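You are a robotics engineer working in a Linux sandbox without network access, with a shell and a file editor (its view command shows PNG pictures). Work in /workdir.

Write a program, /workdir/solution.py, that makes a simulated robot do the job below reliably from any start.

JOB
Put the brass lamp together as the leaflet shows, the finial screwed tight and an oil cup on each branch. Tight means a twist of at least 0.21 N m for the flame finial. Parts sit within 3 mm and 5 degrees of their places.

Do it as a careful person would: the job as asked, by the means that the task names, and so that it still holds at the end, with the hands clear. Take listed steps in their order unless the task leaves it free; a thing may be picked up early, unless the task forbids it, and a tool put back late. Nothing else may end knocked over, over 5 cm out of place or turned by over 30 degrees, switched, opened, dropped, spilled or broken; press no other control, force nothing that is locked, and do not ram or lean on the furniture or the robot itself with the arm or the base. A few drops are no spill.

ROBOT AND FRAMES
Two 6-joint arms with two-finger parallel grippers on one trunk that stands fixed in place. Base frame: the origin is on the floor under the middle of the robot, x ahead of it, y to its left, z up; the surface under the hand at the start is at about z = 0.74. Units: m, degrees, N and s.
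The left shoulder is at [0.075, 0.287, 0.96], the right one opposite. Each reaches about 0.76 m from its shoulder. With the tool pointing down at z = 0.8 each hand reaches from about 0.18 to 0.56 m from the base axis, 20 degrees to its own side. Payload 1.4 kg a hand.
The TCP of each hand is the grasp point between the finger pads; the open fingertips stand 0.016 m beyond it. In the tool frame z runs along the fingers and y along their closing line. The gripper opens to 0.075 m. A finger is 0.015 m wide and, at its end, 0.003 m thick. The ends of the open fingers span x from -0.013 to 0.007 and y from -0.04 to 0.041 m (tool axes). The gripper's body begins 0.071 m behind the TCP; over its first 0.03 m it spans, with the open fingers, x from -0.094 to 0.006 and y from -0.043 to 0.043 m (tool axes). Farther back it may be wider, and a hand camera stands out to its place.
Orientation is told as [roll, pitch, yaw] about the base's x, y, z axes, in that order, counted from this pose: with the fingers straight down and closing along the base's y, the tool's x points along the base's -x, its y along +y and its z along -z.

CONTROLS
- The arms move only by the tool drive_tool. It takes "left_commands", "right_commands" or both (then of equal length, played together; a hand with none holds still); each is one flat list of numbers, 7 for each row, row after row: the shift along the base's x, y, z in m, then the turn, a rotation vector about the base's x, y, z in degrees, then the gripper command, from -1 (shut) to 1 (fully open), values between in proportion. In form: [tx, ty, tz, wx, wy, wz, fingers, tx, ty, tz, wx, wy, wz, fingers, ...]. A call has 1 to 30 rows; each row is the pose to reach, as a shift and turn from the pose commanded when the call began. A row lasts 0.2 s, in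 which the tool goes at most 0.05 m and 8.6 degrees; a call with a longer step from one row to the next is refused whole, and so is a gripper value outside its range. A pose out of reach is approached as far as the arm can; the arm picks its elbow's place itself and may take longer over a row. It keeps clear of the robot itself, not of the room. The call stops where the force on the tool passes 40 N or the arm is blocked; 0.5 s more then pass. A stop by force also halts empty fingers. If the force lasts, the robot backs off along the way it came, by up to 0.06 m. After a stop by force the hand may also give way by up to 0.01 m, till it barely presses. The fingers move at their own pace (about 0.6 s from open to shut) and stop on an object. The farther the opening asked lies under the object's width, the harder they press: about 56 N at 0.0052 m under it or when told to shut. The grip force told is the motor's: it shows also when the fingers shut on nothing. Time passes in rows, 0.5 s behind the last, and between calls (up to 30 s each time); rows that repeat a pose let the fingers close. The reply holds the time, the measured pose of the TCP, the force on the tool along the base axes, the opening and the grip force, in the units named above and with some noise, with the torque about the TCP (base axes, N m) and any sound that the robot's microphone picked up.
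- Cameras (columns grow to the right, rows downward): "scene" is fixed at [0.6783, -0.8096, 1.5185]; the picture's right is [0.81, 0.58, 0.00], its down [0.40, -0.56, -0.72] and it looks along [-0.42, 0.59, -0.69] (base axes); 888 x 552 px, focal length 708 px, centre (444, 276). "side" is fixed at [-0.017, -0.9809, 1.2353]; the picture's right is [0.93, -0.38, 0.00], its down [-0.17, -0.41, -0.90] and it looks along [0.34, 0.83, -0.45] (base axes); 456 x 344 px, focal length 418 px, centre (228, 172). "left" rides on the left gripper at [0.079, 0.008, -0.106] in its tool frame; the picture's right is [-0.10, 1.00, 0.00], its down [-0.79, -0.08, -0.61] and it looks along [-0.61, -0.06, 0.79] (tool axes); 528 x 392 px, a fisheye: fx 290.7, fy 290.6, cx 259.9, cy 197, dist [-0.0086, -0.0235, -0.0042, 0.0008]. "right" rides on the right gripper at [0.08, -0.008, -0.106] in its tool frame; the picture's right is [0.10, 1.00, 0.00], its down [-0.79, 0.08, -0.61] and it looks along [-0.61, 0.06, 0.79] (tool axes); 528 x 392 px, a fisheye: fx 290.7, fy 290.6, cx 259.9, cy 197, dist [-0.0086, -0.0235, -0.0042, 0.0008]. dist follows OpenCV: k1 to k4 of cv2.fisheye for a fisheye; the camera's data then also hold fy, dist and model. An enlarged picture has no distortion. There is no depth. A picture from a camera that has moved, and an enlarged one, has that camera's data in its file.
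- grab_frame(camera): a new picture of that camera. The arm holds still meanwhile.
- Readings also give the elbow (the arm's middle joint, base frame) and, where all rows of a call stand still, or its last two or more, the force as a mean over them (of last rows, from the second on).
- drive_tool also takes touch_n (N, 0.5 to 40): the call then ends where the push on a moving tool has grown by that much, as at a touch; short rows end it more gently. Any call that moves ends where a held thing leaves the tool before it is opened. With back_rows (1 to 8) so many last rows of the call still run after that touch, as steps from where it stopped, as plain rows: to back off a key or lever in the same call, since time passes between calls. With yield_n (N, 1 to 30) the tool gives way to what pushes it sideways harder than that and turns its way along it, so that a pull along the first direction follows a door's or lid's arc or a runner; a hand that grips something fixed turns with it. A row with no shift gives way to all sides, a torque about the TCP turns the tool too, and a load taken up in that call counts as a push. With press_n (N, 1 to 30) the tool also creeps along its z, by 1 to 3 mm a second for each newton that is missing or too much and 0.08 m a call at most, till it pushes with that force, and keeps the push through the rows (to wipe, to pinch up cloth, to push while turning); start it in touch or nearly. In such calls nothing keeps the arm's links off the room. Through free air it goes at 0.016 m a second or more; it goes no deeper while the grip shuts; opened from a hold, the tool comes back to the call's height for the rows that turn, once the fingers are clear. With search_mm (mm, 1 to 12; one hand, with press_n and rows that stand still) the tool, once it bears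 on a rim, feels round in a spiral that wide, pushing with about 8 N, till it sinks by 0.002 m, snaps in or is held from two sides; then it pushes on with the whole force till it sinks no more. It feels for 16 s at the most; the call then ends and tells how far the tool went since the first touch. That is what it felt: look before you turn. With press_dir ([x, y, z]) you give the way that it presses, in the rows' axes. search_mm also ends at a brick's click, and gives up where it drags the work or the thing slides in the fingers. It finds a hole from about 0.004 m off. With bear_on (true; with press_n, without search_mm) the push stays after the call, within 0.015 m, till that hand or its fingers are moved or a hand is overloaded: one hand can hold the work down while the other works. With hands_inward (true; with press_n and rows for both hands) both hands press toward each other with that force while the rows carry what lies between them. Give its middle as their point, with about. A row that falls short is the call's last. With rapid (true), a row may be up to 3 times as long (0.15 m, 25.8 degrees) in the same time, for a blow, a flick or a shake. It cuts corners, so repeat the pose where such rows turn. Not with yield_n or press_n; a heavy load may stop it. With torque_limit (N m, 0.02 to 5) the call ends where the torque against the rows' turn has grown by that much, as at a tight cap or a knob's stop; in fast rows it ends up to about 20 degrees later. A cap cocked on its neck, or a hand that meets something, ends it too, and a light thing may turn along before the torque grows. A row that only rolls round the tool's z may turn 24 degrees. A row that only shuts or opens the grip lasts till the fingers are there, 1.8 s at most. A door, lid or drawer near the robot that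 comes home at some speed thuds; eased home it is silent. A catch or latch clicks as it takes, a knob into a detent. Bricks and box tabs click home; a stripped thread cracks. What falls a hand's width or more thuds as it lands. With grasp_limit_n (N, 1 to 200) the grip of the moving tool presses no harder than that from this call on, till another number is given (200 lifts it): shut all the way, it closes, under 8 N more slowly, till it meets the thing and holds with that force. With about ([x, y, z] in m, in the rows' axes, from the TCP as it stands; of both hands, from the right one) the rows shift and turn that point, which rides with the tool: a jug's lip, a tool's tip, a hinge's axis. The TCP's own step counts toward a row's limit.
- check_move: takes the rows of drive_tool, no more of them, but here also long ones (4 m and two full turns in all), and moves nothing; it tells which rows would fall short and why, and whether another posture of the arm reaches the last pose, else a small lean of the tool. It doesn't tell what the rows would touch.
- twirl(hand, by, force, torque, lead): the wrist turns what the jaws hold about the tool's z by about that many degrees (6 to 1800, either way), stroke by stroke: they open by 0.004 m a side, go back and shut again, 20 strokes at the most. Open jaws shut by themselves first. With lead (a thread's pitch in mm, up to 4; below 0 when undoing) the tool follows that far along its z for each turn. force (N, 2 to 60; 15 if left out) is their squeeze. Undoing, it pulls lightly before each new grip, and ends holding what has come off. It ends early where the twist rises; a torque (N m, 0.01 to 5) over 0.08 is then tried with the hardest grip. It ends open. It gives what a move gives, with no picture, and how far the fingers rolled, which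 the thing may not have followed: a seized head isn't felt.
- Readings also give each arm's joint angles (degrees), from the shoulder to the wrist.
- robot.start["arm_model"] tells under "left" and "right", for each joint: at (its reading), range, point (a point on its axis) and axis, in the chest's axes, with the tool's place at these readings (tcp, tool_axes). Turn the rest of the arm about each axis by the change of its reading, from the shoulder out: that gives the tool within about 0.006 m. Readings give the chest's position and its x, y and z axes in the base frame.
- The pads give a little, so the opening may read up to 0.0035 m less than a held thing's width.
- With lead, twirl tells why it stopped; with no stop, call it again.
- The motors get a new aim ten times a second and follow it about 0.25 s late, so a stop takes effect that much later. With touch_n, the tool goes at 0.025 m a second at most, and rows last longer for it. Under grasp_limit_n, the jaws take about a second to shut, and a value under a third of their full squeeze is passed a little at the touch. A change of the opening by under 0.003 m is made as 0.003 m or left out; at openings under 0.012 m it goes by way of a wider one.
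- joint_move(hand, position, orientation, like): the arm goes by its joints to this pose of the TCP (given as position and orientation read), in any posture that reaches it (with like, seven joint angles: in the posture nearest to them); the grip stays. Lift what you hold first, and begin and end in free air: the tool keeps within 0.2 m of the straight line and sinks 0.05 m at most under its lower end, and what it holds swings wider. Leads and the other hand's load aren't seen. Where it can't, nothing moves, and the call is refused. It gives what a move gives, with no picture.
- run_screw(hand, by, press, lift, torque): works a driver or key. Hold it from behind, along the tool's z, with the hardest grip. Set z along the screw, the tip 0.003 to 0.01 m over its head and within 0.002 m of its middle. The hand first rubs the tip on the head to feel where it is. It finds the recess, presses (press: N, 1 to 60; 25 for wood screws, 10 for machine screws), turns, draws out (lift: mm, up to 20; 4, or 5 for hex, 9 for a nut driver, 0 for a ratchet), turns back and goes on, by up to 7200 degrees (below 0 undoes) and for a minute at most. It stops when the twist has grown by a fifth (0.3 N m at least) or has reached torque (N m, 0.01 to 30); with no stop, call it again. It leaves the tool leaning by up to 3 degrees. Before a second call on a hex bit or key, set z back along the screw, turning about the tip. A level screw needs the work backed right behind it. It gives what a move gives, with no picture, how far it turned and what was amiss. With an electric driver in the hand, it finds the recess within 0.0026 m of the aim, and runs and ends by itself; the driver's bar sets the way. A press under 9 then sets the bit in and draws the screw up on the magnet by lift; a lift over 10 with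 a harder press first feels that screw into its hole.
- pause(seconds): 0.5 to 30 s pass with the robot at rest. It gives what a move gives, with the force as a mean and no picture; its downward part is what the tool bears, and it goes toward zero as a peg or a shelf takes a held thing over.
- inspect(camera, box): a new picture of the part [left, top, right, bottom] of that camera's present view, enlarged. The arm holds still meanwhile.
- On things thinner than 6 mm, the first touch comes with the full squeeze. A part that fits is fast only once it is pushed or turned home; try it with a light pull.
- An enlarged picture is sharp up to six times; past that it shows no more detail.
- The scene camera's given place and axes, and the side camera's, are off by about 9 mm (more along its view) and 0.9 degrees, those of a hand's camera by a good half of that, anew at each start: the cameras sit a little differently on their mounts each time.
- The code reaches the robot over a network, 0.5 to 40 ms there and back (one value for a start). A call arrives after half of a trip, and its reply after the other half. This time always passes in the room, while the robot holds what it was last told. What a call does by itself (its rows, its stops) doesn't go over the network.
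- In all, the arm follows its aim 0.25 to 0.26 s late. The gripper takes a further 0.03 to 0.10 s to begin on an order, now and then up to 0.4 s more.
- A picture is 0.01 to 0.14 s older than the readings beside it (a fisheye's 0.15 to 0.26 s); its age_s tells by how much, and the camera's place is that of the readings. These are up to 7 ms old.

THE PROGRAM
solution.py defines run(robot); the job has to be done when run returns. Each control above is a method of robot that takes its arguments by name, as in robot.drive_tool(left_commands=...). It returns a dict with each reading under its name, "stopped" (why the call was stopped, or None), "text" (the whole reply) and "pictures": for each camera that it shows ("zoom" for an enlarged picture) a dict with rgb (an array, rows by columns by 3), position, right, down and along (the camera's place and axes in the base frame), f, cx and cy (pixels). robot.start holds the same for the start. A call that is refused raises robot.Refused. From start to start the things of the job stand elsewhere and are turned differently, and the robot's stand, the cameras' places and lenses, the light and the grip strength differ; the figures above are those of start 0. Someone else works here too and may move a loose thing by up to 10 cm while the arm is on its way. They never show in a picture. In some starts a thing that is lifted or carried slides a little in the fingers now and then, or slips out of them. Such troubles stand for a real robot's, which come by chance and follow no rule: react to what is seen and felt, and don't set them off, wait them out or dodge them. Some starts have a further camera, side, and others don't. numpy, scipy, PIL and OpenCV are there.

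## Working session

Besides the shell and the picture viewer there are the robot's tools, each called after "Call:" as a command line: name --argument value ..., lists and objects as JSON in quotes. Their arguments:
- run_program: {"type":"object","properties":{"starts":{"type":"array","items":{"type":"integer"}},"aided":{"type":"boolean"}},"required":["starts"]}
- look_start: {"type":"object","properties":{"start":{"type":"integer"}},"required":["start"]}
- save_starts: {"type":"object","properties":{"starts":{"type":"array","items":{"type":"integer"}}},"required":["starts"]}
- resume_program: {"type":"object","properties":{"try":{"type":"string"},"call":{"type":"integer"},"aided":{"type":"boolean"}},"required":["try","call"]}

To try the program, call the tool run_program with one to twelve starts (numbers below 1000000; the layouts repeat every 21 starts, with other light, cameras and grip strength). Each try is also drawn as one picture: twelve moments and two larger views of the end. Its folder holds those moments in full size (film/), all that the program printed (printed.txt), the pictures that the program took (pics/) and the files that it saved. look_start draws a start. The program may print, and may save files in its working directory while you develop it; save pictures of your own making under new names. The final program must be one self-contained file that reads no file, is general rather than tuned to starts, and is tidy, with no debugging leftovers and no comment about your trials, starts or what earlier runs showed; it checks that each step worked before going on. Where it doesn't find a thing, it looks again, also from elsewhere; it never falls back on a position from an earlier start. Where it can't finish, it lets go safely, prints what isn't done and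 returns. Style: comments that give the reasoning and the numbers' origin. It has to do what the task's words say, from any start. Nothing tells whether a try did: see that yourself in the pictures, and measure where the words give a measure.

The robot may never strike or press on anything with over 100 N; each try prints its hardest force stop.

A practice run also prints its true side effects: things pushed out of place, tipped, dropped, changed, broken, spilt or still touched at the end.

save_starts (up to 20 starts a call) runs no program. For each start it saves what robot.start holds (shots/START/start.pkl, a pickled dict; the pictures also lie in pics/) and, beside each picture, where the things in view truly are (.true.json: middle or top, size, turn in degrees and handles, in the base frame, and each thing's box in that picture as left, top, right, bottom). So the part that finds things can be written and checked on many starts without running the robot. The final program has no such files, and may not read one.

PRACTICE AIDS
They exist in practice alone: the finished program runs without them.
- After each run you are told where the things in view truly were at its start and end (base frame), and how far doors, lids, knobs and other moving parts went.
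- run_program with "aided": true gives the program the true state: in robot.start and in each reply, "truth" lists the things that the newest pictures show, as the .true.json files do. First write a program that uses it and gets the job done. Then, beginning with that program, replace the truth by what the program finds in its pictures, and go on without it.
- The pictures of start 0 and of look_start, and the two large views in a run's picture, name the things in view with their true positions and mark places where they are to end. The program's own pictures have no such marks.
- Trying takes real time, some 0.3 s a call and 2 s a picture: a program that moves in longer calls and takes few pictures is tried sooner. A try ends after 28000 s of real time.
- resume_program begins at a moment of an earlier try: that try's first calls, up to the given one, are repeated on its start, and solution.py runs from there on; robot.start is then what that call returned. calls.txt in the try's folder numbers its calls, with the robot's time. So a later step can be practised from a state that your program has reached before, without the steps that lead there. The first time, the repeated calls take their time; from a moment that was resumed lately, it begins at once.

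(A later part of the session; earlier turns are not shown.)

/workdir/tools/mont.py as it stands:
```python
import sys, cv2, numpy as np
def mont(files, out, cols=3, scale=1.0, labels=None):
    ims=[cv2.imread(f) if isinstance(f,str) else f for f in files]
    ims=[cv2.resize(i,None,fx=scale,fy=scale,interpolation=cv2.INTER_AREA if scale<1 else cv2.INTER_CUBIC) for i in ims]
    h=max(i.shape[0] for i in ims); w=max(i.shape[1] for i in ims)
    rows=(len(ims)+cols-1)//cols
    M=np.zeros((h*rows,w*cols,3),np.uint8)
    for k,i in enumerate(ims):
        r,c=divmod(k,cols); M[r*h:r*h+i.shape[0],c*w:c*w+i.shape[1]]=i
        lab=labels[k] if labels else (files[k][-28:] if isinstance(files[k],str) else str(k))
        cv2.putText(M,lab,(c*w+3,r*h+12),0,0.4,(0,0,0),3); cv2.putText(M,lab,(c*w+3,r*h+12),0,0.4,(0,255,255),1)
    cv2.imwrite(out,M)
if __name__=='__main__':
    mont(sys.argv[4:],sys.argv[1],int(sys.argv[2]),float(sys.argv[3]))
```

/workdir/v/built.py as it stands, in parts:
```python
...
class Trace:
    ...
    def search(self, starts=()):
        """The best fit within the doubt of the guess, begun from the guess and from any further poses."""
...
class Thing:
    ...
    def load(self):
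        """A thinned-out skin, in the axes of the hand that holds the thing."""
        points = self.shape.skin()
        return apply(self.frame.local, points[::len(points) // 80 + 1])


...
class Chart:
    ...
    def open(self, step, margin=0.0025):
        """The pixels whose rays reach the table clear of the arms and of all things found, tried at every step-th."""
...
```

```bash
cd /workdir; sed -n 300,528p src/moves.py; cat src/plan.py
```

```text
        log('   raking', difference(arm.T, T) * 1000, arm.force)  # DEV
        arm.follow([shifted(T, -0.003 * UP - length * out)], 0.005, free=False)
        log('   raked', difference(arm.T, T) * 1000, arm.force)  # DEV
        arm.follow([shifted(arm.T, 0.04 * UP)], 0.008, free=False)
        thing.frame.put(shifted(thing.T, (0.02 - length) * out), resting(0.015, 30))


# --- Fitting a part ------------------------------------------------------------------------------------------

class Fitting:
    """A held part on its way down to its seat."""

    def __init__(self, bench, arm, seats):
        j = best_seat(bench, arm, seats)
        self.bench, self.arm, self.thing, self.seats = bench, arm, arm.held, seats
        self.holder, self.place, self.depth = seats.holders[j], seats.places[j], seats.depth
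        self.kind, self.aside = self.thing.kind, np.zeros(3)
        self.threads = self.kind in STACK[:-1]      # whether it goes down the rod
        self.below = self.holder if self.kind in PEGS else bench.fitted(STACK[STACK.index(self.kind) - 1])[0]
        self.subjects = [*whole(self.thing), (self.holder, self.holder.shape if self.kind in PEGS else SHAPE['tip'])]
        if self.kind == 'finial':   # little of the rod shows over the bead
            self.subjects.insert(0, *whole(self.below))
        self.cameras = [arm.side, bench.other(arm).side]
        self.thing.fitting = self

    def hand(self, height):
        """The tool's pose with the part so high above its seat."""
        return shifted(self.holder.T @ shifted(self.place, height * UP) @ inv(self.thing.frame.local), self.aside)

    def off(self):
        return difference(self.thing.T, self.holder.T @ self.place)

    def look(self):
        """Measure the part against its seat. If no camera finds both, the hands may not be where they seem."""
        bench, mine = self.bench, np.array([thing is self.thing for thing, _ in self.subjects])
        for again in (False, True):
            found = compare(bench, self.subjects, self.cameras)
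            if min(found[:, mine].min(), found[:, ~mine].max(1).min()) < 1:
                found = np.vstack([found, compare(bench, self.subjects, ['scene'])])
            part, seat = found[:, mine].max(1), found[:, ~mine].max(1)
            if np.minimum(part, seat).max() == 1 or again and found.min() == 0 and part.any() and seat.any():
                break
            if again:
                raise Trouble(f'the {self.kind} and its seat are not both to be seen')
            log('NO PAIR', found.ravel())  # DEV
            for arm in bench.arms:
                arm.mistrust(0.03)
                arm.loosen(9 * PLAY)
        log('off', self.off() * [1e3, 1e3, 1e3, 57, 57, 57], 'sd', np.sqrt(np.diag(self.bench.belief.spread(self.thing.frame, self.holder.frame, self.thing.T[:3, 3]))) * [1e4, 1e4, 1e4, 570, 570, 570])  # DEV

    def approach(self):
        bench, arm, low = self.bench, self.arm, self.hand(self.depth * (self.kind == 'finial'))
        travel(bench, arm, self.hand(self.depth + 0.02))
        mouth = apply(self.holder.T @ self.place, [0, 0, self.depth * (self.kind != 'branch')])
        face(bench, bench.other(arm), mouth, self.subjects + whole(self.below) * self.threads, arm,
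             [self.hand(self.depth + 0.003), swung(low, arm.pad, self.seats.swing(low, arm.pad))])
        watch_lamp(bench)
        self.take_bearings(SLIDING)

    def take_bearings(self, sliding):
        """The rod looks much the same at any height, so the cameras first find the part that is on it."""
        self.arm.slipped(sliding)
        if self.threads:
            compare(self.bench, whole(self.below), self.cameras)
        self.look()

    def line_up(self):
        """Hold the part 3 mm over the mouth, till fresh pictures show it there; false if it stays well off.

        Each move of the arm scatters by about 0.6 mm, so it is no use asking for much less."""
        arm, self.aside = self.arm, np.zeros(3)
        for _ in range(4):
            above = self.off()[2] - self.depth
            if norm(self.off()[:2]) > max(above, 0.003):    # on the straight way it might catch on its seat's side
                log('   over the top', self.off() * 1000)  # DEV
                arm.follow([shifted(arm.T, max(0.014 - above, 0) * UP), self.hand(self.depth + 0.014)], free=False)
            arm.settle(self.hand(self.depth + 0.003), 0.001)
            arm.slipped(SLIDING / 9)
            self.look()
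            if norm(self.off()[:2]) < 0.0012 and self.off()[2] < self.depth + 0.005:
                break
        return norm(self.off()[:2]) < 0.003

    def sink(self, height, stir=0.0):
        """Aim the part at a height above its seat, rubbing it round a circle of radius stir on the way."""
        round_trip = shifted(self.hand(height), circle(stir, 0, 10)[[*range(10), 0]]) if stir else []
        self.arm.follow([*round_trip, self.hand(height)], 0.01 if stir else 0.002, free=False)
        log('   sink', height * 1000, stir * 1000, self.off() * [1e3, 1e3, 1e3, 57, 57, 57], self.arm.force)  # DEV

    def work_down(self, height, stirs=(0.002, 0.0035, 0.0035)):
        """Take the part down to that height, feeling for the way where it catches; false if it stays caught.

        It is never aimed more than 7 mm under where it is, so the soft arm presses with 3 or 4 N at most."""
        left = list(stirs)
        while self.off()[2] > height + 0.0015:
            before = self.off()[2]
            aim = max(before - 0.007, height - 0.003)
            self.sink(aim)
            while self.off()[2] > max(before - 0.003, height + 0.0015):
                if not left:
                    return False
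                self.sink(aim, left.pop(0))
        return True

    def enter(self):
        """Get the part well on its way: on the rod, past the step where the thread ends, 14 mm down. The
        finial drops 3.5 mm before it meets the thread, and there it stands by itself."""
        way_in = {'branch': 0.008, 'cup': 0.006, 'finial': 0.003}.get(self.kind, 0.02)
        for _ in range(4):
            if self.line_up() and self.work_down(max(self.depth - way_in, 0.001)):
                if self.threads:
                    return
                self.arm.slipped(SLIDING)       # on so short a way, the part may only have given in the fingers
                self.look()
                if self.off()[2] < self.depth - way_in / 2 and norm(self.off()[:2]) < 0.002 + 0.001 * (self.kind in PEGS):
                    return
                log('NOT IN', self.kind, self.off() * 1000)  # DEV
            if not lift_off(self.bench, self.arm):      # what is held fast has found its way in after all
                return
            for arm in self.bench.arms:
                arm.loosen(4 * PLAY)
            self.take_bearings(9 * SLIDING)
        raise Trouble(f'the {self.kind} does not go on')

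    def lower(self):
        """Let a part down the rod as far as the hand can go. Before the rod's tip meets the palm, the hand
        swings down round its pinch, in a grip so light that the part stays upright."""
        arm, space = self.arm, Space(self.bench, self.arm)
        swing, done = self.seats.swing(self.hand(0), arm.pad), 0.0

        def go(height, degrees):
            T = swung(self.hand(height), arm.pad, degrees)
            q, room = arm.reach(T)
            if room < 1 or space.clearance(q, arm.width) < 0.001:
                return False
            arm.follow([T], 0.008, free=False)
            error = difference(arm.T, T)
            log('   lowered', height * 1000, degrees, error * 1000, arm.force)  # DEV
            self.aside += 0.6 * error[:3] * [1, 1, 0]   # where the rod pushes the hand, it gives way
            return error[2] < 0.007 and norm(error[3:]) < 0.05

        for height in np.linspace(self.off()[2], -0.001, int(self.off()[2] / 0.018) + 2)[1:]:
            if swing > 3 and not done and self.seats.swing(self.hand(height - 0.005), arm.pad) > 0 and self.kind != 'ring':
                arm.grip(0.0, 14)
                done = swing
            if not go(height, done):
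                break

    def press(self):
        """Push a branch or a cup home."""
        self.work_down(0.001)
        for beyond in (0.006, 0.014):
            self.sink(-beyond, 0.0015)
            if self.off()[2] < 0.0005:
                break

    def suppose(self, height=0.0, yaw=0.0, more=0.0):
        """Take the part to be at rest so high over its seat. The finial stands on top of its thread."""
        height += (self.depth - 0.0035) * (self.kind == 'finial')
        rest, cov = self.seats.rest(self.holder, shifted(self.place, height * UP) @ pose(turn(UP, yaw)))
        self.thing.frame.put(rest, cov + more, self.holder.frame)

    def confirm(self, thorough=False):
        """Look for the part on its seat, then hanging over it. It ends up fitted, to be taken anew, or lost.

        Brass before brass is full of edges, so among many guesses one may fit by chance in a single picture."""
        thing, wide = self.thing, doubt([0.002, 0.002, 0.005], 8)
        guesses = [(0, 0, 0), (0, 0, wide)]
        if thorough:
            period = SYMMETRY.get(self.kind, 180 * (self.kind == 'finial'))
            guesses += [(0, yaw, wide) for yaw in np.arange(24, period - 10, 24)]
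            guesses += [(-0.005 if self.kind == 'finial' else self.depth - 0.014 * self.threads, 0, wide)]
        for guess in guesses:
            self.suppose(*guess)
            thing.lost = False      # so that it hides what is behind it
            thing.lost = not witnessed(self.bench, thing, self.below, 1 + thorough)
            if not thing.lost:
                thing.fitted = self.seated()
                break
        if not thing.fitted:
            thing.frame.put(thing.T, doubt(0.002, 2))
        elif self.threads:      # it rests on the part below, which tells its place better than pictures do
            T = self.holder.T @ pose(turn(UP, heading(thing.frame.local[:3, 0])), self.place[:3, 3])
            self.bench.belief.learn(thing.frame, self.holder.frame, T, np.linalg.inv(doubt(0.0003, [0.3, 0.3, 99])), np.zeros(6))

    def seated(self):
        """Whether the part is within the 3 mm and 5 degrees of the task. The finial has its thread still to go.

        Some error of sight is allowed for: sideways a part that is down has no play to speak of, and on the
        rod it either slides home or hangs at the end of the thread, 10 mm or more too high."""
        local = self.thing.frame.local
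        room = [0.0045, 0.0045, 0.011 if self.kind == 'finial' else 0.0055 if self.threads else 0.0027]
        log('seated', self.kind, (local[:3, 3] - self.place[:3, 3]) * 1000, angle(local[:3, 2], UP))  # DEV
        return norm((local[:3, 3] - self.place[:3, 3]) / room) < 1 and angle(local[:3, 2], UP) < 5.5

    def release(self):
        """Let go, and see whether the part sits on its seat."""
        self.suppose()
        self.thing.lost = True
        let_go(self.bench, self.arm)
        self.confirm()
        if not self.thing.fitted:
            raise Trouble(f'the {self.kind} is not on its seat')

    def run(self):
        try:
            self.approach()
            self.enter()
        except Trouble:
            log('ENTERING FAILED', self.arm.holds(), self.off() * 1000)  # DEV
            astray = norm(self.off()[:2]) > 0.015 or self.off()[2] > self.depth + 0.01
            if astray or self.arm.holds() and lift_off(self.bench, self.arm):
                raise
        # From here on, a part that leaves the fingers is guided to its seat.
        with suppress(Trouble):
            if self.arm.holds() and self.kind != 'finial':
                self.press() if self.kind in PEGS else self.lower()
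        self.release()


def witnessed(bench, thing, below, votes=1):
    """Whether so many more pictures show a part on the lamp than miss it there. In doubt, the hands look closely."""
    found, near = compare(bench, whole(below, thing), bench.cameras)[:, 1], bench.nearest(thing)
    for arm, doubtful in ((near, range(-3, 2)), (bench.other(near), range(votes))):
        if found.sum() in doubtful:
            face(bench, arm, thing.centre, whole(thing))
            found = np.r_[found, compare(bench, whole(below, thing), [arm.side])[:, 1]]
    log('witnessed', thing.kind, found)  # DEV
    return found.sum() >= votes
from grips import *


# --- Choosing arm, grip and seat -----------------------------------------------------------------------------

FAIR = 2.6      # a way that costs more is so tight or so stretched that a detour is worth looking for


def cheapest(bound, surcharge, limit=np.inf, most=2400):
    """The least bound + surcharge and its place, the slow surcharge being worked out only where it may matter."""
    best, order = (limit, None), np.argsort(bound, axis=None)
    for start in range(0, min(order.size, most), 40):
        batch = order[start:start + 40]
        batch = batch[bound.flat[batch] < best[0] - 0.05]
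        if not len(batch):
            break
        total = bound.flat[batch] + surcharge(*np.unravel_index(batch, bound.shape))
        if total.min() < best[0]:
            best = total.min(), np.unravel_index(batch[total.argmin()], bound.shape)
    return best


class Spots:
    """Poses on the table, to take a thing from or to put it down at.

    drop: how far the fingers may reach under the thing, which then falls that little way."""

    def __init__(self, poses, extra=0.0, ignore=(), drop=0.0):
        self.poses, self.extra, self.ignore, self.drop = poses, extra, ignore, drop

    def bound(self, arm, T, pad):
        cost = strain(arm, T)
        near = np.isfinite(cost)
        centres, radii = hand_balls(T[near], 0.04)
        low = (centres[..., 2] - radii - 0.004 * (SHUT_BALLS[:, 2] < -0.03)).min(-1) - TABLE
        grazing = np.where(low > 0.0008 - self.drop, np.maximum(-500 * low, 0), np.inf)
        cost[near] += strain(arm, standoff(T[near], 0.04)) / 2 + grazing
        return cost + self.extra

    def surcharge(self, space, T, pad, width):
        q = space.arm.reach(np.array([T, standoff(T, 0.025), standoff(T, 0.05)]))[0]
        return crowding(space.clearance(q, opened(width), floor=0.005 + self.drop).min(0), 0.003)


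class Seats:
    """Poses on the lamp that a part may go to, straight down from depth above; each on its holder."""

    def __init__(self, kind, holders, places, ignore=()):
        self.kind, self.holders, self.places, self.ignore = kind, holders, np.array(places), ignore
        self.depth = PEGS[kind] if kind in PEGS else ROD - LEVELS[kind]

    @property
    def poses(self):
        return np.array([holder.T for holder in self.holders]) @ self.places

    def rest(self, holder, place):
        """How a part comes to rest at a place, and the doubt of that. A branch droops by its tenon's play."""
        droop = turn([0, 1, 0], 3.0 * (self.kind == 'branch'))
        yaw = 0 if self.kind in ROUND else 1.5 if self.kind == 'branch' else 4
        return holder.T @ place @ pose(droop), doubt([0.0005, 0.0005, 0.0015], [1, 1, yaw])

    def swing(self, T, pad):
        """Degrees by which the hand has to swing down round its pinch, lest the rod's tip meet the palm.

        The palm begins 0.056 m behind the pinch; from 66 degrees on, the rod passes in front of it."""
        over = TABLE + ROD + 0.006 - (T[..., 2, 3] + (T[..., 2, :3] * pad).sum(-1))
        need = np.minimum(np.degrees(np.arccos(0.056 / np.maximum(over, 0.056))), 66)
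        return np.maximum(need - np.degrees(np.arctan2(-T[..., 2, 0], -T[..., 2, 2])), 0) * (need > 0) * (self.kind in LEVELS)

    def bound(self, arm, T, pad):
        swing = self.swing(T, pad)
        top, low = shifted(T, (self.depth + 0.02) * UP), strain(arm, swung(T, pad, swing))
        # A part that is let go on the rod before it is down slides the rest of the way: possible, but rough.
        low = np.where(swing > 0, np.minimum(low, 3) + np.maximum(swing - 16, 0) / 20, low)
        return (strain(arm, top) + low) * 0.7

    def surcharge(self, space, T, pad, width):
        top, low = shifted(T, self.depth * UP), swung(T, pad, self.swing(T, pad))
        gap = space.clearance(space.arm.reach(np.array([shifted(top, 0.02 * UP), top, low]))[0], opened(width, 0.003))
        slides = self.swing(T, pad) > 0
        return crowding(gap[:2].min(0), 0.001) + np.minimum(crowding(gap[2], 0.001), np.where(slides, 2, np.inf))


def swung(T, pad, degrees):
    """The tool swung round the pinch, its camera's side going down."""
    R = turn([0, -1, 0], degrees)
    return T @ pose(R, pad - (R @ pad[..., None])[..., 0])


class Way:
    """The cheapest way to bring a thing from a pose on the table to one of the goal's poses."""

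    def __init__(self, bench, thing, goal, start=None, limit=np.inf, most=1200):
        self.cost, self.arm = limit, None
        grips, table = Grips.of(thing.kind), Spots(thing.T if start is None else start)
        for arm in bench.arms:
            picks = table.poses @ grips.T
            first = grips.cost + table.bound(arm, picks, None) + thing.failed(arm, grips.T)
            usable = np.flatnonzero(np.isfinite(first))
            T, pads, widths = goal.poses @ grips.T[usable, None], grips.pad[usable], grips.width[usable]
            bound = first[usable, None] + goal.bound(arm, T, pads[:, None])
            space = Space(bench, arm, [thing, *goal.ignore], other=False)
            order = np.argsort(bound.min(1, initial=np.inf))[:most]
            for batch in np.split(order, range(40, len(order), 40)):
                batch = batch[bound[batch].min(1, initial=np.inf) < self.cost - 0.05]
                if not len(batch):
                    break
                crowd = table.surcharge(space, picks[usable[batch]], None, widths[batch])
                cost, place = cheapest(bound[batch] + crowd[:, None], lambda i, j: goal.surcharge(
                    space, T[batch[i], j], pads[batch[i]], widths[batch[i]]), self.cost, 240)
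                if place:
                    self.cost, self.arm, self.grip, self.seat = cost, arm, usable[batch[place[0]]], place[1]


def best_seat(bench, arm, goal):
    """The goal's cheapest pose for what the arm holds, as it truly sits in the fingers."""
    T, space = goal.poses @ inv(arm.held.frame.local), Space(bench, arm, other=False)
    place = cheapest(goal.bound(arm, T, arm.pad), lambda j: goal.surcharge(space, T[j], arm.pad, arm.width))[1]
    if not place:
        raise Trouble(f'the {arm.held.kind} cannot be placed as it is held')
    return place[0]
```

```bash
cd /workdir; head -3 runs/050_start188/calls.txt | cut -c1-300; grep -n "left the tool\|stopped" runs/050_start188/calls.txt | cut -c1-260 | head; ls runs/050_start188 ; cat tools/near.py; ls runs/050_start188/pics | sed -n 1,8p
```

```text
1 0.1 s check_move
2 1.8 s drive_tool
3 1.8 s check_move
calls.txt
film
film.png
pics
printed.txt
solution.py
"""near.py RUN x y z [from to] : zoom pictures aimed near a point"""
import sys,glob,json,re,numpy as np
from PIL import Image
def near(run,p,lo=0,hi=1e9,within=0.035):
    out=[]
    for f in sorted(glob.glob(f'/workdir/runs/{run}/pics/*_zoom.json'),key=lambda f:int(re.search(r'(\d+)_zoom',f).group(1))):
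        n=int(re.search(r'(\d+)_zoom',f).group(1))
        if not lo<=n<=hi: continue
        j=json.load(open(f)); w,h=Image.open(f[:-5]+'.png').size
        d=np.array(p)-j['position']; z=d@j['along']
        e=np.hypot(j['cx']+j['f']*(d@j['right'])/z-w/2,j['cy']+j['f']*(d@j['down'])/z-h/2)*z/j['f']
        if z>0 and e<within: out.append((n,f[:-5]+'.png',np.linalg.norm(d)))
    return out
if __name__=='__main__':
    for n,f,d in near(sys.argv[1],[float(x) for x in sys.argv[2:5]],*map(int,sys.argv[5:])): print(f)
000_left.json
000_left.png
000_right.json
000_right.png
000_scene.json
000_scene.png
000_side.json
000_side.png
```

View /workdir/runs/050_start188/film/02_669s.png

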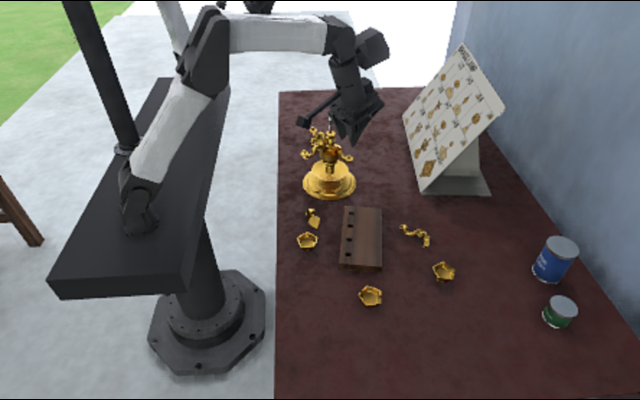

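```bash
cd /workdir/runs/050_start188; awk '$2>660 && $2<905' calls.txt | grep -v check_move | awk '{printf "%s:%s:%s ", $1,$2,substr($4,1,5)}' | fold -w 200; echo; cat pics/400_zoom.json 2>/dev/null | head -30; ls pics/*_scene.png | wc -l
```

```text
667:668.6:drive 668:670.0:drive 670:673.8:drive 671:673.8:inspe 673:675.4:drive 674:675.4:inspe 676:676.6:drive 677:677.9:drive 679:680.0:drive 680:680.0:inspe 682:687.4:drive 684:689.1:drive 685:689.
1:inspe 687:690.8:drive 689:692.3:drive 691:693.8:drive 693:695.4:drive 695:696.5:drive 696:697.9:drive 698:699.8:drive 699:699.9:inspe 700:699.9:inspe 701:700.0:inspe 702:700.0:inspe 703:700.2:inspe 
704:700.2:grab_ 706:706.6:drive 707:707.9:drive 709:712.1:drive 710:712.1:inspe 712:713.7:drive 713:713.7:inspe 715:714.9:drive 717:716.1:drive 718:717.4:drive 720:719.4:drive 721:720.5:drive 722:721.
6:drive 723:723.0:drive 725:725.0:drive 727:728.9:drive 728:730.0:drive 729:730.1:inspe 730:730.1:inspe 731:730.2:inspe 732:730.3:inspe 733:730.4:grab_ 734:730.6:inspe 735:730.6:inspe 736:730.7:inspe 
737:730.8:inspe 738:730.9:grab_ 739:731.2:inspe 740:733.0:drive 742:736.5:drive 743:736.6:inspe 744:736.6:inspe 745:736.7:inspe 746:736.8:inspe 747:736.8:grab_ 748:737.0:inspe 749:737.1:inspe 750:737.
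2:inspe 751:737.2:inspe 752:737.3:grab_ 753:737.5:inspe 755:741.6:drive 756:742.9:drive 758:746.5:drive 759:746.5:inspe 760:746.6:inspe 761:746.6:inspe 762:746.6:inspe 763:746.7:grab_ 764:746.9:inspe 
765:747.1:inspe 766:747.4:inspe 767:747.4:inspe 768:747.5:inspe 769:747.6:inspe 770:747.6:grab_ 771:747.9:inspe 773:751.7:drive 774:752.9:drive 776:755.0:drive 777:755.0:inspe 778:755.1:inspe 779:755.
2:inspe 780:755.2:grab_ 781:755.4:inspe 782:755.4:inspe 783:755.5:inspe 784:755.5:inspe 785:755.6:grab_ 786:755.9:inspe 788:758.3:drive 789:759.4:drive 791:761.5:drive 792:761.6:inspe 793:761.6:inspe 
794:761.6:inspe 795:761.7:inspe 796:761.8:grab_ 797:761.9:inspe 798:762.0:inspe 799:762.1:inspe 800:762.1:inspe 801:762.2:grab_ 802:762.5:inspe 803:763.9:drive 805:767.2:drive 806:767.2:inspe 807:767.
3:inspe 808:767.3:inspe 809:767.4:inspe 810:767.5:grab_ 811:767.7:inspe 812:767.7:inspe 813:767.8:inspe 814:767.9:inspe 815:767.9:grab_ 816:768.2:inspe 818:771.9:drive 819:773.0:drive 821:776.1:drive 
822:776.1:inspe 823:776.2:inspe 824:776.2:inspe 825:776.3:inspe 826:776.4:grab_ 827:776.5:inspe 828:776.6:inspe 829:776.8:inspe 830:776.8:inspe 831:776.9:grab_ 832:777.1:inspe 834:780.8:drive 835:781.
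9:drive 837:784.1:drive 838:784.1:inspe 839:784.1:inspe 840:784.4:grab_ 841:784.5:inspe 842:784.5:inspe 843:784.6:inspe 844:784.7:inspe 845:784.7:grab_ 846:785.0:inspe 848:787.4:drive 849:788.5:drive 
851:790.9:drive 852:790.9:inspe 853:791.0:inspe 854:791.0:grab_ 855:791.2:inspe 856:791.2:inspe 857:791.2:inspe 858:791.3:inspe 859:791.3:inspe 860:791.4:inspe 861:791.4:inspe 862:791.4:inspe 863:791.
5:inspe 864:791.5:inspe 865:791.6:inspe 866:791.6:grab_ 867:791.9:inspe 869:794.3:drive 870:795.4:drive 872:800.0:drive 873:800.0:inspe 874:800.1:inspe 875:800.1:inspe 876:800.2:inspe 877:800.3:grab_ 
878:800.5:inspe 879:800.5:inspe 880:800.6:inspe 881:800.6:inspe 882:800.6:grab_ 883:801.0:inspe 885:805.8:drive 886:806.9:drive 888:811.5:drive 889:811.5:inspe 890:811.5:inspe 891:811.6:inspe 892:811.
6:inspe 893:811.7:inspe 894:811.7:grab_ 895:811.9:inspe 896:812.1:inspe 897:812.2:inspe 898:812.2:inspe 899:812.3:inspe 900:812.3:grab_ 901:812.6:inspe 903:816.7:drive 904:816.8:inspe 905:816.8:inspe 
906:816.9:inspe 907:816.9:inspe 908:817.0:inspe 910:823.9:drive 911:823.9:inspe 912:824.0:inspe 913:824.0:inspe 914:824.1:inspe 915:824.1:inspe 916:824.1:inspe 918:832.2:drive 919:832.3:inspe 920:832.
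3:inspe 921:832.4:inspe 922:832.4:inspe 923:832.5:inspe 925:840.8:drive 926:840.9:inspe 927:840.9:inspe 928:841.0:inspe 929:841.0:inspe 930:841.1:inspe 932:847.0:drive 933:847.0:inspe 934:847.1:inspe 
935:847.1:inspe 936:847.2:inspe 937:847.2:inspe 939:855.5:drive 940:855.5:inspe 941:855.6:inspe 942:855.6:inspe 943:855.6:inspe 944:855.7:inspe 945:855.7:inspe 947:864.4:drive 948:864.5:inspe 949:864.
5:inspe 950:864.5:inspe 951:864.6:inspe 952:864.6:inspe 954:895.8:drive 955:896.9:drive 957:901.9:drive 958:901.9:inspe 959:902.0:inspe 960:902.0:inspe 961:902.1:inspe 962:902.2:grab_ 
67
```

```bash
cd /workdir/runs/050_start188; python3 - <<'E'
import re,glob
calls=[l.split() for l in open('calls.txt')]
# picture-taking calls in order
pc=[c for c in calls if c[3] in('inspect','grab_frame')]
files=sorted(glob.glob('pics/*.png'),key=lambda f:int(re.search(r'(\d+)_',f).group(1)))
print(len(pc),len(files)); print(files[:10])
files=[f for f in files if not f.startswith('pics/000')]
for c,f in zip(pc,files):
    if 500<float(c[1])<770: print(c[0],c[1],c[3][:4],f[5:],end=' | ')
E
```

```text
1085 1089
['pics/000_scene.png', 'pics/000_left.png', 'pics/000_right.png', 'pics/000_side.png', 'pics/011_left.png', 'pics/012_zoom.png', 'pics/015_left.png', 'pics/016_zoom.png', 'pics/018_right.png', 'pics/019_zoom.png']
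530 509.8 insp 568_zoom.png | 531 509.9 insp 569_zoom.png | 532 509.9 insp 570_zoom.png | 540 514.8 insp 578_zoom.png | 541 514.8 insp 579_zoom.png | 546 519.9 insp 584_zoom.png | 547 520.0 insp 585_zoom.png | 558 531.2 insp 596_zoom.png | 559 531.2 insp 597_zoom.png | 560 531.3 insp 598_zoom.png | 561 531.4 insp 599_zoom.png | 562 531.4 grab 600_scene.png | 569 546.0 insp 607_zoom.png | 572 547.6 insp 610_zoom.png | 588 564.7 insp 627_zoom.png | 602 575.5 insp 641_zoom.png | 609 585.3 insp 648_zoom.png | 610 585.4 insp 649_zoom.png | 611 585.4 insp 650_zoom.png | 612 585.5 insp 651_zoom.png | 613 585.6 grab 652_scene.png | 617 594.1 insp 656_zoom.png | 620 595.7 insp 659_zoom.png | 626 600.3 insp 665_zoom.png | 631 610.8 insp 670_zoom.png | 632 610.8 insp 671_zoom.png | 633 610.9 insp 672_zoom.png | 642 615.7 insp 681_zoom.png | 643 615.8 insp 682_zoom.png | 649 622.6 insp 689_zoom.png | 650 622.7 insp 690_zoom.png | 661 634.5 insp 701_zoom.png | 662 634.5 insp 702_zoom.png | 663 634.6 insp 703_zoom.png | 664 634.7 insp 704_zoom.png | 665 634.7 grab 705_scene.png | 671 673.8 insp 712_zoom.png | 674 675.4 insp 715_zoom.png | 680 680.0 insp 721_zoom.png | 685 689.1 insp 726_zoom.png | 699 699.9 insp 740_zoom.png | 700 699.9 insp 741_zoom.png | 701 700.0 insp 742_zoom.png | 702 700.0 insp 743_zoom.png | 703 700.2 insp 744_zoom.png | 704 700.2 grab 745_scene.png | 710 712.1 insp 751_zoom.png | 713 713.7 insp 754_zoom.png | 729 730.1 insp 770_zoom.png | 730 730.1 insp 771_zoom.png | 731 730.2 insp 772_zoom.png | 732 730.3 insp 773_zoom.png | 733 730.4 grab 774_scene.png | 734 730.6 insp 775_zoom.png | 735 730.6 insp 776_zoom.png | 736 730.7 insp 777_zoom.png | 737 730.8 insp 778_zoom.png | 738 730.9 grab 779_scene.png | 739 731.2 insp 780_zoom.png | 743 736.6 insp 784_zoom.png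 | 744 736.6 insp 785_zoom.png | 745 736.7 insp 786_zoom.png | 746 736.8 insp 787_zoom.png | 747 736.8 grab 788_left.png | 748 737.0 insp 789_zoom.png | 749 737.1 insp 790_zoom.png | 750 737.2 insp 791_zoom.png | 751 737.2 insp 792_zoom.png | 752 737.3 grab 793_scene.png | 753 737.5 insp 794_zoom.png | 759 746.5 insp 800_zoom.png | 760 746.6 insp 801_zoom.png | 761 746.6 insp 802_zoom.png | 762 746.6 insp 803_zoom.png | 763 746.7 grab 804_right.png | 764 746.9 insp 805_zoom.png | 765 747.1 insp 806_zoom.png | 766 747.4 insp 807_zoom.png | 767 747.4 insp 808_zoom.png | 768 747.5 insp 809_zoom.png | 769 747.6 insp 810_zoom.png | 770 747.6 grab 811_scene.png | 771 747.9 insp 812_zoom.png | 777 755.0 insp 818_zoom.png | 778 755.1 insp 819_zoom.png | 779 755.2 insp 820_zoom.png | 780 755.2 grab 821_left.png | 781 755.4 insp 822_zoom.png | 782 755.4 insp 823_zoom.png | 783 755.5 insp 824_zoom.png | 784 755.5 insp 825_zoom.png | 785 755.6 grab 826_scene.png | 786 755.9 insp 827_zoom.png | 792 761.6 insp 833_zoom.png | 793 761.6 insp 834_zoom.png | 794 761.6 insp 835_zoom.png | 795 761.7 insp 836_zoom.png | 796 761.8 grab 837_right.png | 797 761.9 insp 838_zoom.png | 798 762.0 insp 839_zoom.png | 799 762.1 insp 840_zoom.png | 800 762.1 insp 841_zoom.png | 801 762.2 grab 842_scene.png | 802 762.5 insp 843_zoom.png | 806 767.2 insp 847_zoom.png | 807 767.3 insp 848_zoom.png | 808 767.3 insp 849_zoom.png | 809 767.4 insp 850_zoom.png | 810 767.5 grab 851_left.png | 811 767.7 insp 852_zoom.png | 812 767.7 insp 853_zoom.png | 813 767.8 insp 854_zoom.png | 814 767.9 insp 855_zoom.png | 815 767.9 grab 856_scene.png | 816 768.2 insp 857_zoom.png | 
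```

```bash
cd /workdir/runs/050_start188/pics; python3 /workdir/tools/mont.py /workdir/v/a.png 4 0.55 705_scene.png 712_zoom.png 715_zoom.png 721_zoom.png 726_zoom.png 745_scene.png 751_zoom.png 754_zoom.png 774_scene.png 779_scene.png 780_zoom.png 793_scene.png; for n in 712 715 721 726 751 754 780; do python3 -c "
import json;j=json.load(open('${n}_zoom.json'));print($n,[round(x,3) for x in j['position']],[round(x,2) for x in j['along']])"; done
```

```text
712 [0.51, -0.208, 0.846] [0.9, -0.31, -0.31]
715 [0.521, -0.212, 0.808] [0.9, -0.31, -0.32]
721 [0.512, -0.208, 0.843] [0.9, -0.3, -0.33]
726 [0.237, 0.15, 0.844] [0.87, -0.41, -0.27]
751 [0.343, 0.055, 0.927] [0.22, 0.43, -0.88]
754 [0.339, 0.053, 0.888] [0.21, 0.42, -0.88]
780 [0.391, -0.908, 1.436] [0.05, 0.75, -0.66]
```

View /workdir/v/a.png

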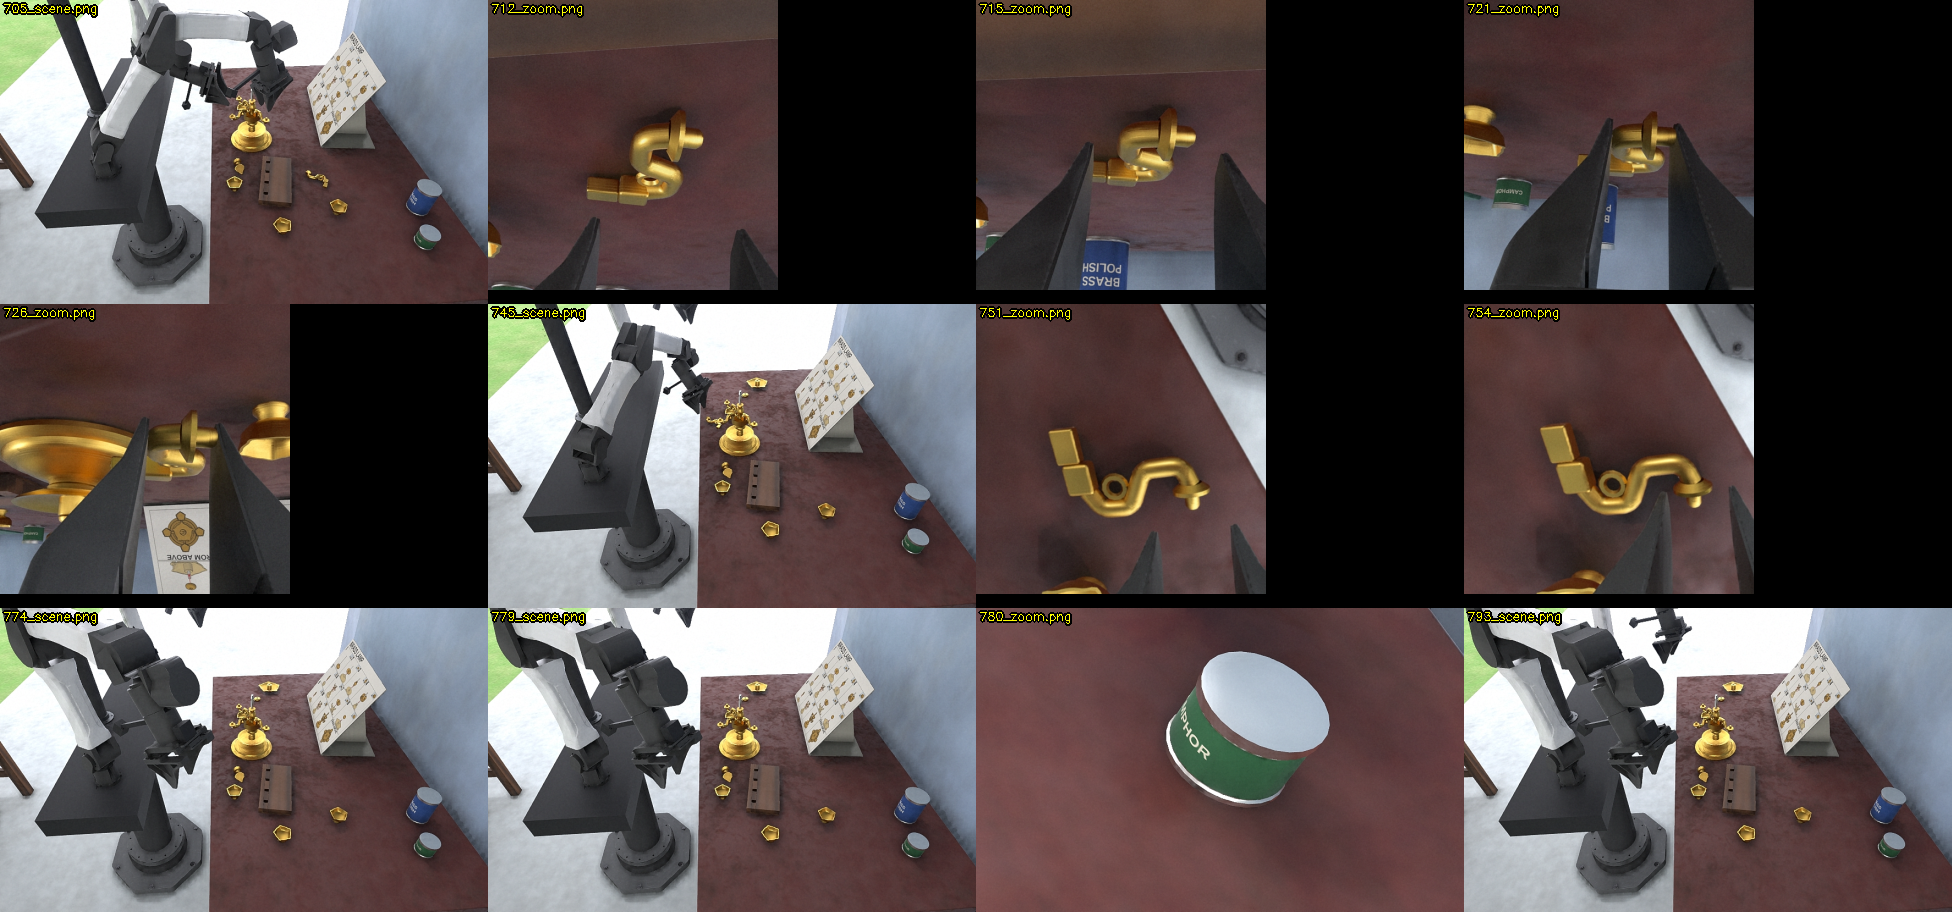

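```bash
cd /workdir; cp solution.py v/solution_keep.py; cat > solution.py <<'E'
def run(robot):
    print(robot.start['text'][:1500])
    r = robot.grab_frame(camera='left')
    r = robot.inspect(camera='left', box=[160, 130, 380, 330])
    r = robot.grab_frame(camera='scene')
    print(r['text'][:900])
E
sed -n 710,730p runs/050_start188/calls.txt; cat src/grips.py
```

```text
710 712.1 s inspect
711 712.2 s check_move
712 713.7 s drive_tool
713 713.7 s inspect
714 713.8 s check_move
715 714.9 s drive_tool
716 715.0 s check_move
717 716.1 s drive_tool
718 717.4 s drive_tool
719 717.4 s check_move
720 719.4 s drive_tool
721 720.5 s drive_tool
722 721.6 s drive_tool
723 723.0 s drive_tool
724 723.0 s check_move
725 725.0 s drive_tool
726 725.0 s check_move
727 728.9 s drive_tool
728 730.0 s drive_tool
729 730.1 s inspect
730 730.1 s inspect
from bench import *


# --- Ways to hold each part ----------------------------------------------------------------------------------

def girdle(height, width, cost=0.0):
    """Pinches across a turned part at one height, from every side."""
    return [((0, 0, height), (np.cos(a), np.sin(a), 0), width, cost) for a in np.radians(np.arange(0, 180, 15))]


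def slant(x, z, degrees, width, cost):
    """A pinch within the plane y = 0, which is level while a branch or the finial lies on its side."""
    return (x, 0, z), tuple(turn([0, -1, 0], degrees)[:, 0]), width, cost


# Each pinch: its middle (mm) and its direction in the part's axes, the width there (mm), and a cost that
# ranks a grip on flat faces or a tall cylinder before one on a lip or a tube.
PINCHES = {
    'dish': girdle(15.5, 24), 'bowl': girdle(21.5, 24), 'ring': girdle(9.5, 58), 'bead': girdle(7, 30),
    'stout': girdle(20, 38.7), 'slim': girdle(25, 26.4),
    'cup': [((1.7 * x, 1.7 * y, 27), (x, y, 0), 46.6, 0) for x, y, _ in circle(1, 0, 5)]
    + [((-18.6 * x, -18.6 * y, 23.5), tuple(unit([x, y, k])), 4 + 5 * k, 1.5 + k)
       for x, y, _ in circle(1, 0, 5) for k in (0.5, 1)]
    + [((0, 0, 1), (-y, x, 0), 24.4, 1.5) for x, y, _ in circle(1, 0, 5)],
    'finial': girdle(5.7, 26) + [((0, 0, 33), (0, 1, 0), 6, 0.3), ((0, 0, 32), (1, 0, 0), 31, 1.0)]
    + [slant(0, 5.7, degrees, 27.6, 1 + abs(degrees) / 30) for degrees in (-30, -15, 15, 30)],
    'branch': [((3.5, 0, 9), (0, 1, 0), 11.6, 0), ((20, 0, 26), (0, 1, 0), 10, 0.6), ((45, 0, 7.5), (0, 1, 0), 10, 0.8),
               ((60, 0, 20.5), (0, 1, 0), 20, 1.0), slant(0, -8.5, 0, 11.8, 0.3), slant(60, 22.5, 0, 20, 0.8),
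               slant(60, 22, -13, 20, 1.0), slant(32, 16.3, 33, 11.5, 0.8), slant(32, 16, -28, 58, 1.6),
               slant(12.3, 6.7, 53, 57, 1.0), slant(56.5, 16.7, 85, 29.5, 1.2)],
}
# Places on the pads to pinch with (mm, tool axes), and their cost: the deeper, the more room for error.
PADS = (((-2, 0, 4), 0.0), ((0, 0, 8), 0.1), ((0.5, 0, 10.3), 0.2), ((1, 0, 12), 0.4))
SPARES = np.array([0.009, 0.007, 0.005, 0.0035])    # m between each open finger and the part: the most that fits
COMING = pose(p=np.outer([0, 0.01], -UP))[:, None]      # the open hand at the part, and on its way there


class Grips:
    """All grips on one kind of part that keep the hand off the rest of it; T is the tool in the part's axes."""
    known = {}

    def __init__(self, kind):
        tree, found, tested = cKDTree(SHAPE[kind].skin()), [], {}

        def gaps(T, width):
            return tree.query(hand_balls(T, width)[0], distance_upper_bound=0.04)[0] - SHUT_BALLS[:, 3]

        for middle, across, width, cost in PINCHES[kind]:
            first = unit(np.cross(across, UP if abs(across[2]) < 0.9 else [1, 0, 0]))
            ahead = turn(across, np.arange(0, 360, 10)) @ first
            R = np.vstack([np.stack([np.cross(y, ahead), y + 0 * ahead, ahead], -1) for y in np.outer([1, -1], across)])
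            for pad, more in PADS:
                T = pose(R, (middle - R @ pad) / 1000)
                case = middle, pad, None if kind in ROUND + ('ring',) else across     # round parts: one side will do
                if case not in tested:
                    shut = gaps(T, width / 1000 + 0.0025)
                    fits = np.flatnonzero((shut[:, :len(TIPS)].min(1) > 0.0003) & (shut[:, len(TIPS):].min(1) > 0.004))
                    openings = opened(width / 1000, SPARES[:4 if kind == 'branch' else 1])
                    room = np.minimum([gaps(T[fits] @ COMING, opening).min((0, 2)) for opening in openings], 0.004)
                    tested[case] = [row for row in zip(fits, openings[room.argmax(0)], room.max(0)) if row[2] > 0.0022]
                found += [(T[k], width / 1000, opening, cost + more + 200 * (0.004 - room), np.array(pad) / 1000)
                          for k, opening, room in tested[case]]
        self.T, self.width, self.opening, self.cost, self.pad = map(np.array, zip(*found))

    @classmethod
    def of(cls, kind):
        if kind not in cls.known:
            cls.known[kind] = cls(kind)
        return cls.known[kind]


def opened(width, spare=SPARES[0]):
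    return np.minimum(width + 2 * spare, 0.075)


def standoff(T, by):
    """The tool drawn back from a part on the table: half along its fingers, half upward."""
    return shifted(T, by * unit(UP - T[..., :3, 2]))


def strain(arm, T):
    """Cost of tool poses that come near the end of a joint or of the reach; infinite beyond."""
    q, room = arm.reach(T)
    folded = np.maximum(np.abs(q[..., 4] - 90) - 55, 0) / 15    # wrist nearly locked: it swings wide for little
    return np.where(room > 1, 4 / np.maximum(room, 1) + folded, np.inf)


def crowding(gap, least):
    """Cost of a free distance: infinite under the least, and fading over the next centimetre."""
    return np.where(gap > least, 0.8 * np.exp(np.minimum(least - gap, 0) / 0.004), np.inf)
```

Call:
resume_program --try "050_start188" --call 718 --aided true

```text
start 188: the program ran to its end; ended at 717 s after 3 calls; force stops 0; side effects: lp branch1 is still touched; picture: runs/051_start188/film.png
truly, at the start (base frame, m): lamp foot middle [0.478, -0.052, 0.849], turned -74.0 degrees; drip dish middle [0.556, 0.159, 0.75], turned -55.0 degrees; stout lamp stem middle [0.403, 0.077, 0.76], turned 85.0 degrees; branch ring middle [0.415, 0.196, 0.749], turned -74.0 degrees; slim lamp stem middle [0.424, 0.416, 0.765], turned 66.0 degrees; star oil bowl middle [0.602, 0.38, 0.753], turned 178.0 degrees; lamp bead middle [0.534, 0.282, 0.747], turned -164.0 degrees; lamp branch middle [0.386, -0.387, 0.748], turned -131.0 degrees; small oil cup middle [0.667, -0.051, 0.754], turned -138.0 degrees; lamp branch middle [0.734, -0.206, 0.748], turned 163.0 degrees; small oil cup middle [0.693, -0.398, 0.754], turned 24.0 degrees; lamp branch middle [0.535, -0.293, 0.768],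 turned -11.0 degrees; small oil cup middle [0.404, -0.287, 0.754], turned 33.0 degrees; lamp branch middle [0.41, -0.532, 0.748], turned 43.0 degrees; small oil cup middle [0.525, -0.449, 0.754], turned -29.0 degrees; flame finial middle [0.424, -0.204, 0.749], turned 12.0 degrees
truly, at the end (base frame, m): lamp foot middle [0.478, -0.052, 0.849], turned -74.0 degrees; drip dish middle [0.478, -0.052, 0.79], turned -83.0 degrees; stout lamp stem middle [0.478, -0.052, 0.82], turned 60.0 degrees; branch ring middle [0.478, -0.053, 0.849], turned -60.0 degrees; slim lamp stem middle [0.478, -0.052, 0.883], turned 67.0 degrees; star oil bowl middle [0.602, 0.38, 0.753], turned 178.0 degrees; lamp bead middle [0.534, 0.282, 0.747], turned -164.0 degrees; lamp branch middle [0.434, -0.079, 0.864], turned -150.0 degrees; small oil cup middle [0.457, 0.124, 0.754], turned -138.0 degrees; lamp branch middle [0.383, 0.079, 0.748], turned 153.0 degrees; small oil cup middle [0.693, -0.398, 0.754], turned 24.0 degrees; lamp branch middle [0.503, -0.097, 0.864], turned -60.0 degrees; small oil cup middle [0.404, -0.287, 0.754], turned 33.0 degrees; lamp branch middle [0.452, -0.008, 0.864], turned 120.0 degrees; small oil cup middle [0.525, -0.449, 0.754], turned -29.0 degrees; flame finial middle [0.424, -0.204, 0.749], turned 12.0 degrees
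t: 717.4
left_position: [0.366, 0.1062, 0.7577]
left_orientation: [5.3, 9.6, 63.1]
left_contact_force: [-1.2, 0.9, -1.1]
left_mean force: [-0.82, 0.3, 0.09]
left_ft_torque: [0.02, 0.0, 0.03]
left_grip_width: 0.0187
left_finger_force: 57.3
left_joint angles: [21.3, 42.2, 0.0, 103.3, 40.7, 81.0, 83.5]
left_elbow: [0.2439, 0.2281, 1.1548]
right_position: [0.2944, -0.4611, 1.015]
right_orientation: [-1.7, -21.6, -34.1]
right_contact_force: [1.3, 0.0, 0.2]
right_mean force: [0.72, 0.02, 0.22]
right_ft_torque: [0.02, 0.0, -0.01]
right_grip_width: 0.0438
right_finger_force: 0.1
right_joint angles: [-33.4, -7.2, 0.0, 103.5, 62.1, 92.0, 0.7]
right_elbow: [0.049, -0.2929, 1.2221]
left joints allow a turn about the tool's z of: [210.0, -30.0]
chest position: [-0.0001, -0.0, 0.9601]
chest axes: [[1.0, 0.0, 0.0], [0.0, 1.0, 0.0], [0.0, 0.0, 1.0]]
taken
```

```bash
cd /workdir; cp v/solution_keep.py solution.py; cd runs/051_start188; cat printed.txt | head -30; ls pics | tail -12; ls -t pics/*.png | head -3
```

```text
t: 717.4
left_position: [0.366, 0.1062, 0.7577]
left_orientation: [5.3, 9.6, 63.1]
left_contact_force: [-1.2, 0.9, -1.1]
left_mean force: [-0.82, 0.3, 0.09]
left_ft_torque: [0.02, 0.0, 0.03]
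left_grip_width: 0.0187
left_finger_force: 57.3
left_joint angles: [21.3, 42.2, 0.0, 103.3, 40.7, 81.0, 83.5]
left_elbow: [0.2439, 0.2281, 1.1548]
right_position: [0.2944, -0.4611, 1.015]
right_orientation: [-1.7, -21.6, -34.1]
right_contact_force: [1.3, 0.0, 0.2]
right_mean force: [0.72, 0.02, 0.22]
right_ft_torque: [0.02, 0.0, -0.01]
right_grip_width: 0.0438
right_finger_force: 0.1
right_joint angles: [-33.4, -7.2, 0.0, 103.5, 62.1, 92.0, 0.7]
right_elbow: [0.049, -0.2929, 1.2221]
left joints allow a turn about the tool's z of: [210.0, -30.0]
chest position: [-0.0001, -0.0, 0.9601]
chest axes: [[1.0, 0.0, 0.0], [0.0, 1.0, 0.0], [0.0, 0.0, 1.0]]
taken
769_left.json
769_left.png
770_zoom.json
770_zoom.png
771_scene.json
771_scene.png
pics/769_left.png
pics/770_zoom.png
pics/771_scene.png
```

```bash
cd /workdir/runs/051_start188/pics; python3 /workdir/tools/mont.py /workdir/v/a.png 3 0.8 769_left.png 770_zoom.png 771_scene.png
```

```text
(no output)
```

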